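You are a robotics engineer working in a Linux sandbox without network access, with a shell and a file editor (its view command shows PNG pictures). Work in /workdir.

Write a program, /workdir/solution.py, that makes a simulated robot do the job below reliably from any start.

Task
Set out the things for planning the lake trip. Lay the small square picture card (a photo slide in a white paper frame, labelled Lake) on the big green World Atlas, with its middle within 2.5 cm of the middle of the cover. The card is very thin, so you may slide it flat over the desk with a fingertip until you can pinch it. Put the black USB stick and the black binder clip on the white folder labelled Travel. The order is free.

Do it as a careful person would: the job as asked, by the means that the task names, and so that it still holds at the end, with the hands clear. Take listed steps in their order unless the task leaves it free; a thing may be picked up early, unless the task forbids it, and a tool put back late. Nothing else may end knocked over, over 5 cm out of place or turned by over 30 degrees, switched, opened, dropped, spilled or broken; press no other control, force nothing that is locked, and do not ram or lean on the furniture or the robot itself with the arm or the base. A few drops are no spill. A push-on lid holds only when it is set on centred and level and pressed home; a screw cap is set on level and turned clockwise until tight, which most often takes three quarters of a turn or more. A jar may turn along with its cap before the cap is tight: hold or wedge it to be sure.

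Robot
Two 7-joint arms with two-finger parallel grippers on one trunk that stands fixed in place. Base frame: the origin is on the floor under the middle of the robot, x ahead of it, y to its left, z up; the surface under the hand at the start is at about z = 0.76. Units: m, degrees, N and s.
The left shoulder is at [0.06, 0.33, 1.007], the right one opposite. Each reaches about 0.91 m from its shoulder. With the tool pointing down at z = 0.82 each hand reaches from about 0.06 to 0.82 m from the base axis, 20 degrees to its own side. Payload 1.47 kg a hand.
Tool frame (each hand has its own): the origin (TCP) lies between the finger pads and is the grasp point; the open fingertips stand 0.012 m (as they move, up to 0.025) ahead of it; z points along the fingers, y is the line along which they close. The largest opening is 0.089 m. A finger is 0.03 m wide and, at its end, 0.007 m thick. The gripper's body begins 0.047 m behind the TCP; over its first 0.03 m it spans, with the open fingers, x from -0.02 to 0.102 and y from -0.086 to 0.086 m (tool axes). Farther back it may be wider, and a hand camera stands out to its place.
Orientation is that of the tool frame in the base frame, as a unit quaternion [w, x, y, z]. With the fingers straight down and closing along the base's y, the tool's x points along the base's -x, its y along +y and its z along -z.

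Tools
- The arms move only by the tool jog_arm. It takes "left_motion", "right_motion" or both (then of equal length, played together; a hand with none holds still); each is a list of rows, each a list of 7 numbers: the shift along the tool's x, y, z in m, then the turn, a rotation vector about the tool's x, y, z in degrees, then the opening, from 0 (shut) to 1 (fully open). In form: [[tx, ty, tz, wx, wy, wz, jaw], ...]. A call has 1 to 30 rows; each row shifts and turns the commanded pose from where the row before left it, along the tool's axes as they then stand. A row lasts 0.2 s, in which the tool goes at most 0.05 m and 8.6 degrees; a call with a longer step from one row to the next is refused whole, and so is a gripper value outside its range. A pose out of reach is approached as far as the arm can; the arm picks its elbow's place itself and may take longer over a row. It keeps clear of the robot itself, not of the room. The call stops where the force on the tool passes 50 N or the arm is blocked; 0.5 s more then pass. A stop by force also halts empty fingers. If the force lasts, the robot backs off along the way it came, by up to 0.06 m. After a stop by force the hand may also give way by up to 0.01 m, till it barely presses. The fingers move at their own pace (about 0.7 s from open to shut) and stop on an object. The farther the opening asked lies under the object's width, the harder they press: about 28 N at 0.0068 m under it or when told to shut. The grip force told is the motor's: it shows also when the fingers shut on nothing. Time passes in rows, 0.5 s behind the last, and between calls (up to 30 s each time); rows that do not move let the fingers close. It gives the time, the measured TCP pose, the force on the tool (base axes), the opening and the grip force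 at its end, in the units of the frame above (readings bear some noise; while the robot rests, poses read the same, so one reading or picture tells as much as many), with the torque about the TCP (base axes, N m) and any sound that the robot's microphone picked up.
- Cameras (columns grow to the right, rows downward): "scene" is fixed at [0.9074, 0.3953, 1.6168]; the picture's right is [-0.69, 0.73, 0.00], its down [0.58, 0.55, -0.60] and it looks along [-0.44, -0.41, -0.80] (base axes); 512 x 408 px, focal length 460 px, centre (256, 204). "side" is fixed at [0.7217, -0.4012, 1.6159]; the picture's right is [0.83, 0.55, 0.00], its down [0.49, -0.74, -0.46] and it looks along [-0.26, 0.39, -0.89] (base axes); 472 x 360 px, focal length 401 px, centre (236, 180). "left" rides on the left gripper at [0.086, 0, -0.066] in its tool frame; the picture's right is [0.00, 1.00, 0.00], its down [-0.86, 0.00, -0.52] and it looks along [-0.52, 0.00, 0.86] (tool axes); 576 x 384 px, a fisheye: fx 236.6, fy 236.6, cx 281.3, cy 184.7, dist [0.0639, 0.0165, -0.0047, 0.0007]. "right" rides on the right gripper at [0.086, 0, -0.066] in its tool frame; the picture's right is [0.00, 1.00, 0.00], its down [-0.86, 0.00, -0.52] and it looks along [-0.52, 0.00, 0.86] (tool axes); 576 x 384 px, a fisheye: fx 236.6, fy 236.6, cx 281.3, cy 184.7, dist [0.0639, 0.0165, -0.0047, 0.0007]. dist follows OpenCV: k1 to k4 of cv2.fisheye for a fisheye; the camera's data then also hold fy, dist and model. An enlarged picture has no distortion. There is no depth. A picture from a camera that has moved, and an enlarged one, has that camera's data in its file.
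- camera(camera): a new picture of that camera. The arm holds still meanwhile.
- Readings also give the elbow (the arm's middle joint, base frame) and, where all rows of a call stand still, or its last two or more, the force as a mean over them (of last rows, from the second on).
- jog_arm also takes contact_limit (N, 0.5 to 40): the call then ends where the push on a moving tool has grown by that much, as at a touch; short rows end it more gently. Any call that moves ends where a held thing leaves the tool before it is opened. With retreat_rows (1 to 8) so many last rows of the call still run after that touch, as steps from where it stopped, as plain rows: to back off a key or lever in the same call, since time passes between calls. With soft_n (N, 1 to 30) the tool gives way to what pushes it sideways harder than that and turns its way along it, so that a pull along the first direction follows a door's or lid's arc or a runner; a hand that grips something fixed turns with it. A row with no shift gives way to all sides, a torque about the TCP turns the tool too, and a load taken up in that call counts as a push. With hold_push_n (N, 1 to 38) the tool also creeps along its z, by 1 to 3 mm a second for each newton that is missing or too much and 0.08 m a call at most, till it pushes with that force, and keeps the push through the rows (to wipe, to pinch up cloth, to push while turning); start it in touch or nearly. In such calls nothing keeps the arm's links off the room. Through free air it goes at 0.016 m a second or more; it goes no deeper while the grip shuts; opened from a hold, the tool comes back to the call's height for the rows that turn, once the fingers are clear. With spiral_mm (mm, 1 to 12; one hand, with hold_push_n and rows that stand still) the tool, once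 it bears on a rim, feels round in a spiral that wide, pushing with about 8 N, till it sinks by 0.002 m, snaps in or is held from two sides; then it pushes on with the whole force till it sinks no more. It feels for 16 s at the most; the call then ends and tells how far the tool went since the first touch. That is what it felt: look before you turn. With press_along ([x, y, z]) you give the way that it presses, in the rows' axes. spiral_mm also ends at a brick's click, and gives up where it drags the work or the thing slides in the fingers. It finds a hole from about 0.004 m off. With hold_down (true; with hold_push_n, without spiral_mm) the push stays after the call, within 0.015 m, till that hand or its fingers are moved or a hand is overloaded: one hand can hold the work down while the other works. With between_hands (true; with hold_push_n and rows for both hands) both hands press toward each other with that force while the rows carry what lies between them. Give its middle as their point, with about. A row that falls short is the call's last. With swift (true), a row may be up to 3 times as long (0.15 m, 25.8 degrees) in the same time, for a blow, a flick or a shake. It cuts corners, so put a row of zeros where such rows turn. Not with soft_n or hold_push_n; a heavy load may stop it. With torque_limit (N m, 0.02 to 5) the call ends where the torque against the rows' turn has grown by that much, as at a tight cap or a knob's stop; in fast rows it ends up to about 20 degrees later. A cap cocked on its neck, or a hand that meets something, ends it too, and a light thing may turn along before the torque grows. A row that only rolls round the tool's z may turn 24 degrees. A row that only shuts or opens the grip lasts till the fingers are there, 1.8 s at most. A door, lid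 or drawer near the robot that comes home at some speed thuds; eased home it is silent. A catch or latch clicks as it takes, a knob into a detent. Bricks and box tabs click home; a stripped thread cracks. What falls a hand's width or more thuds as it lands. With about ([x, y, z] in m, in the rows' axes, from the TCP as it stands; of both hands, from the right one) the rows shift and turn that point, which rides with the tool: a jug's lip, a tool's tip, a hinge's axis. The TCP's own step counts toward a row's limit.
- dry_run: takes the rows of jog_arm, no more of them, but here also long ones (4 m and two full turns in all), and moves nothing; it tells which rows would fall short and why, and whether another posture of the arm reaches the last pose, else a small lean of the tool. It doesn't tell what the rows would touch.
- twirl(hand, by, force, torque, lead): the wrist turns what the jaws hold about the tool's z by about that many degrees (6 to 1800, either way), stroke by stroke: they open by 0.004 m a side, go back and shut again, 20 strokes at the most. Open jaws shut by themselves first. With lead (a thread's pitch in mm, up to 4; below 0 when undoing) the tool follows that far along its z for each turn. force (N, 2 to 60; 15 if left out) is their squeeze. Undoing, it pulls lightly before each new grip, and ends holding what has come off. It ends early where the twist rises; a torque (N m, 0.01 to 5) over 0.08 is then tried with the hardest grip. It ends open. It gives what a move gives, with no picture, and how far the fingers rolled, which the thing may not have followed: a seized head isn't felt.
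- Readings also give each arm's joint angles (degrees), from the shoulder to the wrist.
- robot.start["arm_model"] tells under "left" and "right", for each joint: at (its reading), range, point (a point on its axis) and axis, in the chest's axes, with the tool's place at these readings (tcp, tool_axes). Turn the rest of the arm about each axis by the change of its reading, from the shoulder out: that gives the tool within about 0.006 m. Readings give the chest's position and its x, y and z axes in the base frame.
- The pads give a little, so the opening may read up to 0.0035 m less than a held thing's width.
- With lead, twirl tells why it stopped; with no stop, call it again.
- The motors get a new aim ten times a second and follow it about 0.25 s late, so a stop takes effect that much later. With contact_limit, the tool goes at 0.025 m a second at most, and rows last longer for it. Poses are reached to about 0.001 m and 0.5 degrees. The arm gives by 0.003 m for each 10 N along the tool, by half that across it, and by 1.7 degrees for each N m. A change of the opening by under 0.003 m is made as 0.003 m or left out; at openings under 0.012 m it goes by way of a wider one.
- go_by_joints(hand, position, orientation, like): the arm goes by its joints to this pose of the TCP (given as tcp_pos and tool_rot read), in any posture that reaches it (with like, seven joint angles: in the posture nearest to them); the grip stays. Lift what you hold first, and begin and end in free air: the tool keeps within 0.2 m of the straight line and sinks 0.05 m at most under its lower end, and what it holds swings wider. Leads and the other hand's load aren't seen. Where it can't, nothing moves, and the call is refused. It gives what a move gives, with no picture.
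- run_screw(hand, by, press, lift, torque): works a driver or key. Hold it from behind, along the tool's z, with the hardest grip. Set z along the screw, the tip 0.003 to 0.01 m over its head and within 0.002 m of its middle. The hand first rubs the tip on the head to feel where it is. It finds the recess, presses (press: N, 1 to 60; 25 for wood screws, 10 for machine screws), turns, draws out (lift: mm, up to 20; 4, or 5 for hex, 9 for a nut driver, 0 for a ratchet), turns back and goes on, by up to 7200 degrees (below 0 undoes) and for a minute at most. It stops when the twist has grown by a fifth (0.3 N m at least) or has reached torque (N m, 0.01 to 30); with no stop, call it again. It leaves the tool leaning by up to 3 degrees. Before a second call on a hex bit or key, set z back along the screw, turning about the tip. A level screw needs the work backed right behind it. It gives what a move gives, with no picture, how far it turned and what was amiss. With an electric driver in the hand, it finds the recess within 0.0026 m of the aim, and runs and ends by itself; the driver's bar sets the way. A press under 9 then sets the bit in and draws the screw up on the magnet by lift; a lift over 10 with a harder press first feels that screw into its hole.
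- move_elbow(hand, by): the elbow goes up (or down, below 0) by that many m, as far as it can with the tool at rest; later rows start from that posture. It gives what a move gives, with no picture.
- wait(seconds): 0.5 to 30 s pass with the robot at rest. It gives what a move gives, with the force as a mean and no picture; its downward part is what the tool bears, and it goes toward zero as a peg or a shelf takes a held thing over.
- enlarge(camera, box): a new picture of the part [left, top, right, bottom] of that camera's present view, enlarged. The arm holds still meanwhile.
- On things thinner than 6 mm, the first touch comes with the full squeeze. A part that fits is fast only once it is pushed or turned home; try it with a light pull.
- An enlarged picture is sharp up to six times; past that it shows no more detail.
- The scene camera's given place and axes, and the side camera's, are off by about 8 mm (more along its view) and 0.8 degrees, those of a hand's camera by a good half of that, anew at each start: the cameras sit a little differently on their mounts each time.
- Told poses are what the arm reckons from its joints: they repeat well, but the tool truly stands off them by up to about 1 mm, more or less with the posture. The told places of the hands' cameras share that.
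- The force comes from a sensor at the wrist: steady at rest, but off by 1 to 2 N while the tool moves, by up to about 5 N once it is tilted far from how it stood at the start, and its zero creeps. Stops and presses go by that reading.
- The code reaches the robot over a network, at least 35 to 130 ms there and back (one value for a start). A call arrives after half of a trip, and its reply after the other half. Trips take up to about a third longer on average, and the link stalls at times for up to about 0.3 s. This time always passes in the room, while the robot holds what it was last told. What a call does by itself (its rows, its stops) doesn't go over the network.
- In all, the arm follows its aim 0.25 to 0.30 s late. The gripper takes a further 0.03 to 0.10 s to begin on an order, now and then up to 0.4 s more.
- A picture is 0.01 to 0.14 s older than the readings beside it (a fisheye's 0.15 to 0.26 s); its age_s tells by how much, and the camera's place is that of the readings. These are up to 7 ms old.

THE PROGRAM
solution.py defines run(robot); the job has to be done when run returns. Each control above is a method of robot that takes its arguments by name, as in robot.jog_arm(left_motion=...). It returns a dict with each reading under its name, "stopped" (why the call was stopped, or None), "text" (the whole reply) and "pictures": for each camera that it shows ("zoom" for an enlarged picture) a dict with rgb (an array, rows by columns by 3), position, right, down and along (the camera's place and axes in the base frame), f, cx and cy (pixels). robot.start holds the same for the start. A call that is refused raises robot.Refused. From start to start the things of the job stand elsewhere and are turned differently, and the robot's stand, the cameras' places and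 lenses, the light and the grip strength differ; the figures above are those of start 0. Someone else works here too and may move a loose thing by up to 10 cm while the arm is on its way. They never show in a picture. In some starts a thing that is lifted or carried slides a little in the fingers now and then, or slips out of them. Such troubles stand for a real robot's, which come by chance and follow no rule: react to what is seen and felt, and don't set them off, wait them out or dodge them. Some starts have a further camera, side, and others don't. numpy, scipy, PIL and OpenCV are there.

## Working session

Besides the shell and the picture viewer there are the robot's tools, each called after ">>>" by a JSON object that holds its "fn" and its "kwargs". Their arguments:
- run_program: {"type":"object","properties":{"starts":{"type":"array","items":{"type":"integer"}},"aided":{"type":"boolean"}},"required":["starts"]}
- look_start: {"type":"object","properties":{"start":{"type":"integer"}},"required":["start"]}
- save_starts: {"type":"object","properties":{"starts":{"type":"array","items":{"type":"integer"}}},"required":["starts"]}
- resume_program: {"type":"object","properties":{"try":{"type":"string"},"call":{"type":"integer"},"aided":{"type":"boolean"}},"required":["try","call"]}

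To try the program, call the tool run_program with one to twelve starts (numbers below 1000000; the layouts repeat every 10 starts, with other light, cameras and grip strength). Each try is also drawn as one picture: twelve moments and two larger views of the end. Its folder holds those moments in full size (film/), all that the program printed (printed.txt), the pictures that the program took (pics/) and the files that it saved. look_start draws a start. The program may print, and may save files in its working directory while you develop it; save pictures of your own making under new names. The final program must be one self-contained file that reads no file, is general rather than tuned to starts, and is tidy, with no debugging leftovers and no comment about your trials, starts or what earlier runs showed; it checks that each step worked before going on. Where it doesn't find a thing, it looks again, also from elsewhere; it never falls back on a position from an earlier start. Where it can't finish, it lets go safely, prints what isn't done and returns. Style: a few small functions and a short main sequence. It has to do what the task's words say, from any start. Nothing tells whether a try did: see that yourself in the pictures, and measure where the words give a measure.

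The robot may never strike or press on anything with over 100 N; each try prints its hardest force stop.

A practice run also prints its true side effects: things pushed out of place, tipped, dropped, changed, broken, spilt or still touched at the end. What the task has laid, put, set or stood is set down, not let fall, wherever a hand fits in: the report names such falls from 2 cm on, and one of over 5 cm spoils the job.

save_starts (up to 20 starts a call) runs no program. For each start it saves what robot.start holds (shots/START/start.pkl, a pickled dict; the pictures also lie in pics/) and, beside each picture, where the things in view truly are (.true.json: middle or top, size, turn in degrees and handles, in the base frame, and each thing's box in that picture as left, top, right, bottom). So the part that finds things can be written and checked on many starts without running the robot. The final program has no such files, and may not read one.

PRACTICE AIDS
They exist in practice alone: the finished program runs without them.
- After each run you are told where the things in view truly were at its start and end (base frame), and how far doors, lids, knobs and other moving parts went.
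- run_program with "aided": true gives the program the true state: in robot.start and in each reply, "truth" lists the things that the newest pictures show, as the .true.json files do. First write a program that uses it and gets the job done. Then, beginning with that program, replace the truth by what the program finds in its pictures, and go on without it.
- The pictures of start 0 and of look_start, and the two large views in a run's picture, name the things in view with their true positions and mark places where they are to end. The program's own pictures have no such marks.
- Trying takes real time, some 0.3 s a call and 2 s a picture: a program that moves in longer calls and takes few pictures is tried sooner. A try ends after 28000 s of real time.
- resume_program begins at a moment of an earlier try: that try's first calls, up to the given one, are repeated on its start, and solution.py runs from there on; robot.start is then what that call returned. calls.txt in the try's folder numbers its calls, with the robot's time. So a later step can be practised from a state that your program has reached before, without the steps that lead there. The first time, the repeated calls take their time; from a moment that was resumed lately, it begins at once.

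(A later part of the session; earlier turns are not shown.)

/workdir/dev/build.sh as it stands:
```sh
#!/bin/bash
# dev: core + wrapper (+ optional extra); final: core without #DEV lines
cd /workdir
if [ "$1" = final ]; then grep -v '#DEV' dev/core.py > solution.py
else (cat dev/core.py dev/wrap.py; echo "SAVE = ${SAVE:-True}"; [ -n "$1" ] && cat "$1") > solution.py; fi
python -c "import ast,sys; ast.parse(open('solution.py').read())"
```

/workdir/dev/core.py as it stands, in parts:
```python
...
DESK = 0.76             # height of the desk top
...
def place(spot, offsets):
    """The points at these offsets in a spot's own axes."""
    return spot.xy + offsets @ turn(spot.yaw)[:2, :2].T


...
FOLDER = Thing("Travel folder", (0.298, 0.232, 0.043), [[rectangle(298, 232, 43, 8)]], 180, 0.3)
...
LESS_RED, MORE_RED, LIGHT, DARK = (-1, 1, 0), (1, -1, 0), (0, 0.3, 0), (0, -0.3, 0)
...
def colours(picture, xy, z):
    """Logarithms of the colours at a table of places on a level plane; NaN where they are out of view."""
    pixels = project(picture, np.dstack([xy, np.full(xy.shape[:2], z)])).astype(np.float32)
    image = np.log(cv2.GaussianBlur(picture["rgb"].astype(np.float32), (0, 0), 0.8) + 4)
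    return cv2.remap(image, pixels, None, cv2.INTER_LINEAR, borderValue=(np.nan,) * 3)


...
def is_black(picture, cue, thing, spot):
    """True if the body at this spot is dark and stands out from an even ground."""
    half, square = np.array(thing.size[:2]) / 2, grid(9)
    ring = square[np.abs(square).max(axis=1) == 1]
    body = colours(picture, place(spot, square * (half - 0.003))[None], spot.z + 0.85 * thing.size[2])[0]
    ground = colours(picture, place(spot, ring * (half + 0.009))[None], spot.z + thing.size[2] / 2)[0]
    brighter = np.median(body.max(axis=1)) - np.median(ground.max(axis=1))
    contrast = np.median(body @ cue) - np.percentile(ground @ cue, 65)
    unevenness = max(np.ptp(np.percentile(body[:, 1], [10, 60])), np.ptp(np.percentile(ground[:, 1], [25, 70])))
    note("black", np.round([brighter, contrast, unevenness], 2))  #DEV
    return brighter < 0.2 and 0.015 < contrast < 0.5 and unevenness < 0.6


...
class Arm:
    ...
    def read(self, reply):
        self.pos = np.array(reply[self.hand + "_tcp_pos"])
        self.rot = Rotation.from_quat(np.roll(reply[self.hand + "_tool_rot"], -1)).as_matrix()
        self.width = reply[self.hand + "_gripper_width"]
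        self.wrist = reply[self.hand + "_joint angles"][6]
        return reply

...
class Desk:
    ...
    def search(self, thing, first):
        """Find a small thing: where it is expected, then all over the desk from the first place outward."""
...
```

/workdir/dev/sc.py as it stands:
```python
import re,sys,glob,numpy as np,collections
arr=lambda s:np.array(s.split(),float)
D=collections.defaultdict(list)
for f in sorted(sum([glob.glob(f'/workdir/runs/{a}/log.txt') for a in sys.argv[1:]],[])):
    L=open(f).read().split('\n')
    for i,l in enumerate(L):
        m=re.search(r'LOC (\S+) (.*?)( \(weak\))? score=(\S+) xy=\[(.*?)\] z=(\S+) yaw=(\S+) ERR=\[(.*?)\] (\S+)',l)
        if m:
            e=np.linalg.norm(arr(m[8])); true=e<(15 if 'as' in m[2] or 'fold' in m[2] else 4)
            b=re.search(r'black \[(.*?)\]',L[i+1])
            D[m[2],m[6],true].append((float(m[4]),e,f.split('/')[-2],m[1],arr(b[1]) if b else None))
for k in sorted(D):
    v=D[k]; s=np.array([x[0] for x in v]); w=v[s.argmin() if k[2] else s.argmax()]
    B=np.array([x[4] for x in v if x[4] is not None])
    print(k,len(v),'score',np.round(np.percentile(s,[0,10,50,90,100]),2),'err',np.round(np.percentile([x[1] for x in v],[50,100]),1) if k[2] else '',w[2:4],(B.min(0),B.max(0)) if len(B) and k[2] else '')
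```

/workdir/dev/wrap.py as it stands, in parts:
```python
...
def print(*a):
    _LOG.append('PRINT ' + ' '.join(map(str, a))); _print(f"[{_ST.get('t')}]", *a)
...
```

```bash
cd /workdir; cut -c1-190 runs/015_start39/log.txt | grep -nE "pinch|PRINT|Lake|lay_down" | head -50; grep -h "grip<pinch" runs/01[3-6]_*/log.txt | grep -v "w=0.0399\|w=0.04" | sed 's/.*p=/p=/' | cut -c1-80
```

```text
113:   LOC pic24 Lake slide score=0.88 xy=[ 0.5526 -0.0223] z=0.760 yaw=85 ERR=[-0.4 -1.3] 0
123:   LOC pic25 Lake slide score=0.91 xy=[ 0.5526 -0.0216] z=0.760 yaw=85 ERR=[-0.4 -0.6] 0
129:   LOC pic26 Lake slide score=0.90 xy=[0.5508 0.0092] z=0.760 yaw=85 ERR=[-0.2  0.2] -1
136:   LOC pic27 Lake slide score=0.90 xy=[0.374  0.0074] z=0.760 yaw=86 ERR=[ 0.  -0.6] 0
137:144 t=274.6 L lift<pinch p=[0.3796 0.0088 0.9306] F=[-0.2  0.  -0.3] w=0.0 q=[-23, -2, 68, 124, 2, 57, -137]
138:145 t=275.9 L grip<pinch<advance_to_atlas p=[0.3797 0.0089 0.9303] F=[-0.2  0.  -0.2] w=0.04 q=[-23, -2, 68, 124, 2, 57, -137]
139:146 t=281.6 L swing<pinch<advance_to_atlas p=[0.405  0.0075 0.8699] F=[-3.2 -4.6  1.5] w=0.04 q=[26, 2, 5, 153, 137, 49, 108]
140:147 t=282.7 L move<pinch p=[0.3585 0.0453 0.8393] F=[-2.8 -4.3  1.4] w=0.04 q=[24, -2, 3, 161, 128, 51, 108]
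141:148 t=283.8 L move<pinch p=[0.3355 0.0656 0.8188] F=[-3.9 -5.2  1.6] w=0.04 q=[17, 14, -3, 166, 124, 80, 91]
142:149 t=286.5 L move<pinch p=[0.3359 0.0655 0.7688] F=[-3.7 -5.2  1.7] w=0.04 q=[16, 29, -3, 160, 124, 86, 83]
143:150 t=289.2 L pinch<advance_to_atlas p=[0.339  0.0154 0.7692] F=[-3.8 -5.2  1.8] w=0.04 q=[20, 30, 4, 157, 135, 83, 84]
144:151 t=290.6 L grip<pinch<advance_to_atlas p=[0.3391 0.0154 0.7695] F=[-3.8 -5.4  2.4] w=0.0016 q=[20, 30, 4, 157, 135, 83, 84]
145:152 t=291.5 L lay_down<advance_to_atlas p=[0.3473 0.015  0.7868] F=[-3.7 -5.2  1.8] w=0.0013 q=[20, 25, 5, 158, 135, 80, 87]
146:153 t=293.0 L lay_down<advance_to_atlas p=[0.3899 0.0158 0.8407] F=[-2.4 -3.3  1.4] w=0.0013 q=[24, 3, 7, 148, 108, 39, 124]
147:154 t=294.5 L lay_down<advance_to_atlas p=[0.4181 0.0157 0.8647] F=[-1.2 -1.9  1.1] w=0.0013 q=[24, 6, 5, 135, 62, 43, 151]
148:155 t=297.4 L lay_down<advance_to_atlas p=[ 0.4465 -0.1989  0.8646] F=[-0.5 -0.6  0.6] w=0.0016 q=[37, 42, 9, 81, 34, 61, 166]
149:156 t=300.1 L touch<lay_down p=[ 0.4462 -0.1994  0.8389] F=[-0.7 -0.6  0.9] w=0.0 q=[37, 44, 9, 81, 35, 59, 164] STOP stopped in row 11 (left hand): the held thing left the tool; the command
150:157 t=301.4 L grip<lay_down<advance_to_atlas p=[ 0.4462 -0.1995  0.8386] F=[-0.7 -0.5  0.9] w=0.0452 q=[37, 44, 9, 81, 35, 59, 164]
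151:158 t=302.7 L grip<lay_down<advance_to_atlas p=[ 0.4462 -0.1995  0.8386] F=[-0.8 -0.6  0.8] w=0.0799 q=[37, 44, 9, 81, 35, 59, 164]
152:159 t=304.4 L lay_down<advance_to_atlas p=[ 0.4776 -0.1609  0.8794] F=[-0.9 -0.7  0.6] w=0.0799 q=[33, 40, 8, 80, 34, 66, 163]
156:   LOC pic28 Lake slide score=0.92 xy=[ 0.459  -0.2542] z=0.795 yaw=4 ERR=[0.  1.8] 0
160:   LOC pic29 Lake slide score=0.88 xy=[ 0.459  -0.2546] z=0.795 yaw=4 ERR=[0.  1.4] 0
166:   LOC pic30 Lake slide score=0.91 xy=[ 0.4673 -0.2219] z=0.795 yaw=4 ERR=[0.3 1.1] 0
184:   LOC pic35 Lake slide score=0.91 xy=[ 0.4673 -0.2215] z=0.795 yaw=4 ERR=[0.3 1.5] 0
186:PRINT Done.
p=[0.2889 0.069  0.7694] F=[-0.1  0.4 -1.3] w=0.0012 q=[2, 31, 8, 166, 122, 85, 
p=[0.2888 0.0158 0.7698] F=[-2.7  0.4  2.2] w=0.0013 q=[36, 29, -4, 164, 142, 92
p=[0.289  0.0154 0.7687] F=[ 0.5 -3.5 -0.4] w=0.0012 q=[36, 30, -4, 164, 142, 92
p=[0.338  0.0173 0.769 ] F=[ 1.7  0.1 -1.7] w=0.0012 q=[23, 30, 1, 157, 135, 84,
p=[0.3387 0.0645 0.769 ] F=[ 0.6  0.2 -0.6] w=0.0012 q=[6, 30, 6, 159, 122, 82, 
p=[0.2885 0.0148 0.7697] F=[-2.4  0.7  2.2] w=0.0013 q=[28, 29, 2, 164, 141, 90,
p=[0.3386 0.0183 0.7693] F=[-0.1  0.3  3. ] w=0.0017 q=[27, 30, -2, 157, 135, 86
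p=[0.2891 0.0166 0.7696] F=[-0.6  1.1 -0.5] w=0.0012 q=[35, 30, -4, 164, 142, 93
p=[0.3379 0.1138 0.7696] F=[-0.7 -0.8  0.3] w=0.0012 q=[6, 29, -6, 160, 112, 86,
p=[0.3391 0.0154 0.7695] F=[-3.8 -5.4  2.4] w=0.0016 q=[20, 30, 4, 157, 135, 83,
p=[0.2894 0.0162 0.7691] F=[-0.7  2.7  0.9] w=0.001 q=[36, 29, -4, 164, 142, 92,
p=[0.3394 0.0177 0.7688] F=[-3.4 -3.2  4.6] w=0.0011 q=[25, 30, 0, 157, 135, 85,
p=[0.3389 0.0131 0.7703] F=[-2.   1.8  1.8] w=0.0011 q=[14, 30, 10, 156, 134, 81
p=[0.2874 0.0676 0.7693] F=[0.  0.2 0.5] w=0.0016 q=[-2, 31, 12, 166, 122, 83, 7
p=[0.2892 0.0158 0.7694] F=[-3.   0.6  2.9] w=0.0015 q=[27, 30, 2, 164, 140, 90,
p=[0.3388 0.0159 0.7698] F=[0.1 0.2 1.6] w=0.0017 q=[34, 30, -8, 158, 138, 88, 8
p=[0.2889 0.0164 0.7698] F=[-0.9  1.   0. ] w=0.0012 q=[34, 30, -4, 164, 141, 92
p=[0.3388 0.0163 0.7695] F=[ 1.6  0.1 -1.2] w=0.0012 q=[28, 29, -2, 157, 136, 85
p=[0.2885 0.0167 0.7698] F=[-0.8  2.4  0.9] w=0.001 q=[36, 29, -4, 164, 142, 91,
p=[0.288  0.0675 0.7695] F=[-1.8 -0.5 -0.2] w=0.0016 q=[1, 31, 9, 166, 122, 84, 
p=[0.3389 0.0132 0.7698] F=[-1.9  2.   2. ] w=0.0 q=[36, 30, -8, 158, 139, 89, 8
p=[0.3384 0.0149 0.7691] F=[-2.   1.7  2.9] w=0.0015 q=[34, 30, -8, 157, 137, 88
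```

```bash
cd /workdir; python dev/sc.py '013_*' '014_*' '015_*' '016_*'; awk 'length>120' dev/core.py | grep -v DEV | cut -c1-160
```

```text
('Lake slide', '0.760', np.False_) 1 score [0.4 0.4 0.4 0.4 0.4] err  ('016_start38', 'pic17') 
('Lake slide', '0.760', np.True_) 92 score [0.84 0.87 0.92 0.93 0.93] err [1.1 2.1] ('016_start32', 'pic13') 
('Lake slide', '0.795', np.False_) 2 score [0.35 0.35 0.36 0.38 0.38] err  ('016_start38', 'pic17') 
('Lake slide', '0.795', np.True_) 38 score [0.87 0.89 0.91 0.92 0.92] err [1.  2.3] ('016_start35', 'pic17') 
('Travel folder', '0.760', np.False_) 105 score [0.22 0.27 0.29 0.37 0.42] err  ('013_start34', 'pic12') 
('Travel folder', '0.760', np.True_) 67 score [0.47 0.49 0.54 0.61 0.63] err [ 7.2 11.9] ('013_start32', 'pic38') 
('USB stick', '0.760', np.False_) 36 score [0.31 0.32 0.38 0.46 0.53] err  ('013_start38', 'pic21') 
('USB stick', '0.760', np.True_) 27 score [0.57 0.64 0.73 0.77 0.81] err [1.1 2.7] ('015_start32', 'pic12') (array([-0.27,  0.09,  0.07]), array([0.09, 0.18, 0.32]))
('USB stick', '0.795', np.False_) 32 score [0.3  0.37 0.43 0.48 0.51] err  ('015_start32', 'pic19') 
('USB stick', '0.795', np.True_) 34 score [0.55 0.6  0.76 0.79 0.8 ] err [1.1 3.3] ('015_start33', 'pic17') (array([-0.29,  0.13,  0.12]), array([-0.07,  0.19,  0.51]))
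('USB stick', '0.803', np.False_) 32 score [0.37 0.4  0.55 0.62 0.65] err  ('015_start7', 'pic30') 
('USB stick', '0.803', np.True_) 26 score [0.63 0.68 0.72 0.76 0.81] err [0.9 2.4] ('015_start36', 'pic28') (array([-1.1 ,  0.23,  0.34]), array([-0.95,  0.3 ,  0.59]))
('World Atlas', '0.748', np.True_) 1 score [0.77 0.77 0.77 0.77 0.77] err [1.8 1.8] ('016_start41', 'pic1') 
('World Atlas', '0.760', np.False_) 14 score [0.3  0.3  0.31 0.4  0.41] err  ('015_start41', 'pic12') 
('World Atlas', '0.760', np.True_) 99 score [0.39 0.41 0.76 0.79 0.82] err [ 3.6 14.5] ('015_start41', 'pic15') 
('binder clip', '0.760', np.False_) 41 score [0.32 0.34 0.4  0.43 0.63] err  ('015_start48', 'pic18') 
('binder clip', '0.760', np.True_) 31 score [0.47 0.53 0.57 0.62 0.66] err [1.1 3.6] ('015_start7', 'pic18') (array([-0.29,  0.06,  0.07]), array([0.14, 0.15, 0.27]))
('binder clip', '0.795', np.False_) 53 score [0.3  0.36 0.41 0.44 0.46] err  ('013_start31', 'pic23') 
('binder clip', '0.795', np.True_) 27 score [0.44 0.54 0.59 0.66 0.7 ] err [1.3 2.7] ('013_start31', 'pic23') (array([-0.24,  0.09,  0.13]), array([0.05, 0.19, 0.38]))
('binder clip', '0.803', np.False_) 26 score [0.43 0.44 0.45 0.46 0.46] err  ('013_start31', 'pic33') 
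('binder clip', '0.803', np.True_) 26 score [0.56 0.62 0.64 0.66 0.67] err [1.5 3.6] ('015_start7', 'pic22') (array([-1.03,  0.24,  0.09]), array([-0.77,  0.32,  0.28]))
    """The origin is the middle of the body, whose sides show by their upper or lower edge; the handles point along x."""
    views = [colours(picture, place(spot, sign * corner), spot.z + FOLDER.size[2]) @ np.float32(DARK) for sign in (1, -1)]
        looks += [(xy + shift, 0.11, DESK + height) for shift, height in ((0, 0.2), ([-0.03, 0.08], 0.24)) for xy in places]
```

```bash
cd /workdir; python - <<'E'
import re,glob,numpy as np
arr=lambda s:np.array(s.split(),float)
for f in sorted(glob.glob('runs/01[3-6]_*/log.txt')):
    L=open(f).read().split('\n')
    for i,l in enumerate(L):
        m=re.search(r'LOC (\S+) (.*?)( \(weak\))? score=(\S+) xy=\[(.*?)\] z=(\S+) yaw=(\S+) ERR=\[(.*?)\] (\S+)',l)
        if m and i+1<len(L):
            b=re.search(r'black \[(.*?)\]',L[i+1])
            if b:
                v=arr(b[1]); e=np.linalg.norm(arr(m[8]))
                if (e>4 and v[0]<0.3 and 0<v[1]<0.6 and v[2]<0.9) or (e<=4 and v[2]>0.5): print(f.split('/')[1],m[1],m[2],m[4],m[6],round(e),v)
E
```

```text
013_start34 pic19 USB stick 0.75 0.795 1 [-0.23  0.15  0.51]
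013_start34 pic20 USB stick 0.81 0.803 1 [-1.09  0.24  0.59]
013_start34 pic32 USB stick 0.80 0.803 2 [-1.1   0.28  0.57]
015_start35 pic19 USB stick 0.72 0.803 1 [-0.95  0.26  0.52]
015_start39 pic18 binder clip 0.57 0.760 5 [-0.27  0.1   0.16]
015_start48 pic18 binder clip 0.63 0.760 4 [-0.28  0.09  0.14]
015_start7 pic17 USB stick 0.72 0.803 1 [-1.01  0.23  0.53]
015_start7 pic29 USB stick 0.73 0.803 1 [-0.97  0.23  0.52]
```

```bash
cd /workdir; python - <<'E'
s=open('dev/core.py').read()
def rep(a,b):
    global s
    assert s.count(a)==1,a
    s=s.replace(a,b)
rep("unevenness < 0.6","unevenness < 0.75")
rep('''    """The origin is the middle of the body, whose sides show by their upper or lower edge; the handles point along x."""''',
    '''    """The origin is the middle of the body; the handles point along x. A side shows by its upper or lower edge."""''')
rep('''    views = [colours(picture, place(spot, sign * corner), spot.z + FOLDER.size[2]) @ np.float32(DARK) for sign in (1, -1)]
''','''    top = spot.z + FOLDER.size[2]
    views = [colours(picture, place(spot, sign * corner), top) @ np.float32(DARK) for sign in (1, -1)]
''')
rep('''        looks += [(xy + shift, 0.11, DESK + height) for shift, height in ((0, 0.2), ([-0.03, 0.08], 0.24)) for xy in places]
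''','''        looks += [(xy, 0.11, DESK + 0.2) for xy in places] + [(xy + [-0.03, 0.08], 0.11, DESK + 0.24) for xy in places]
''')
open('dev/core.py','w').write(s)
E
awk 'length>120' dev/core.py | grep -v DEV; dev/build.sh; tail -3 solution.py; df -h /workdir | tail -1
```

```text
    try: _run(_Proxy(robot))
    finally: open('log.txt', 'w').write('\n'.join(_LOG) + '\n')
SAVE = True
/dev/vda        252G  2.9G   79G   4% /
```

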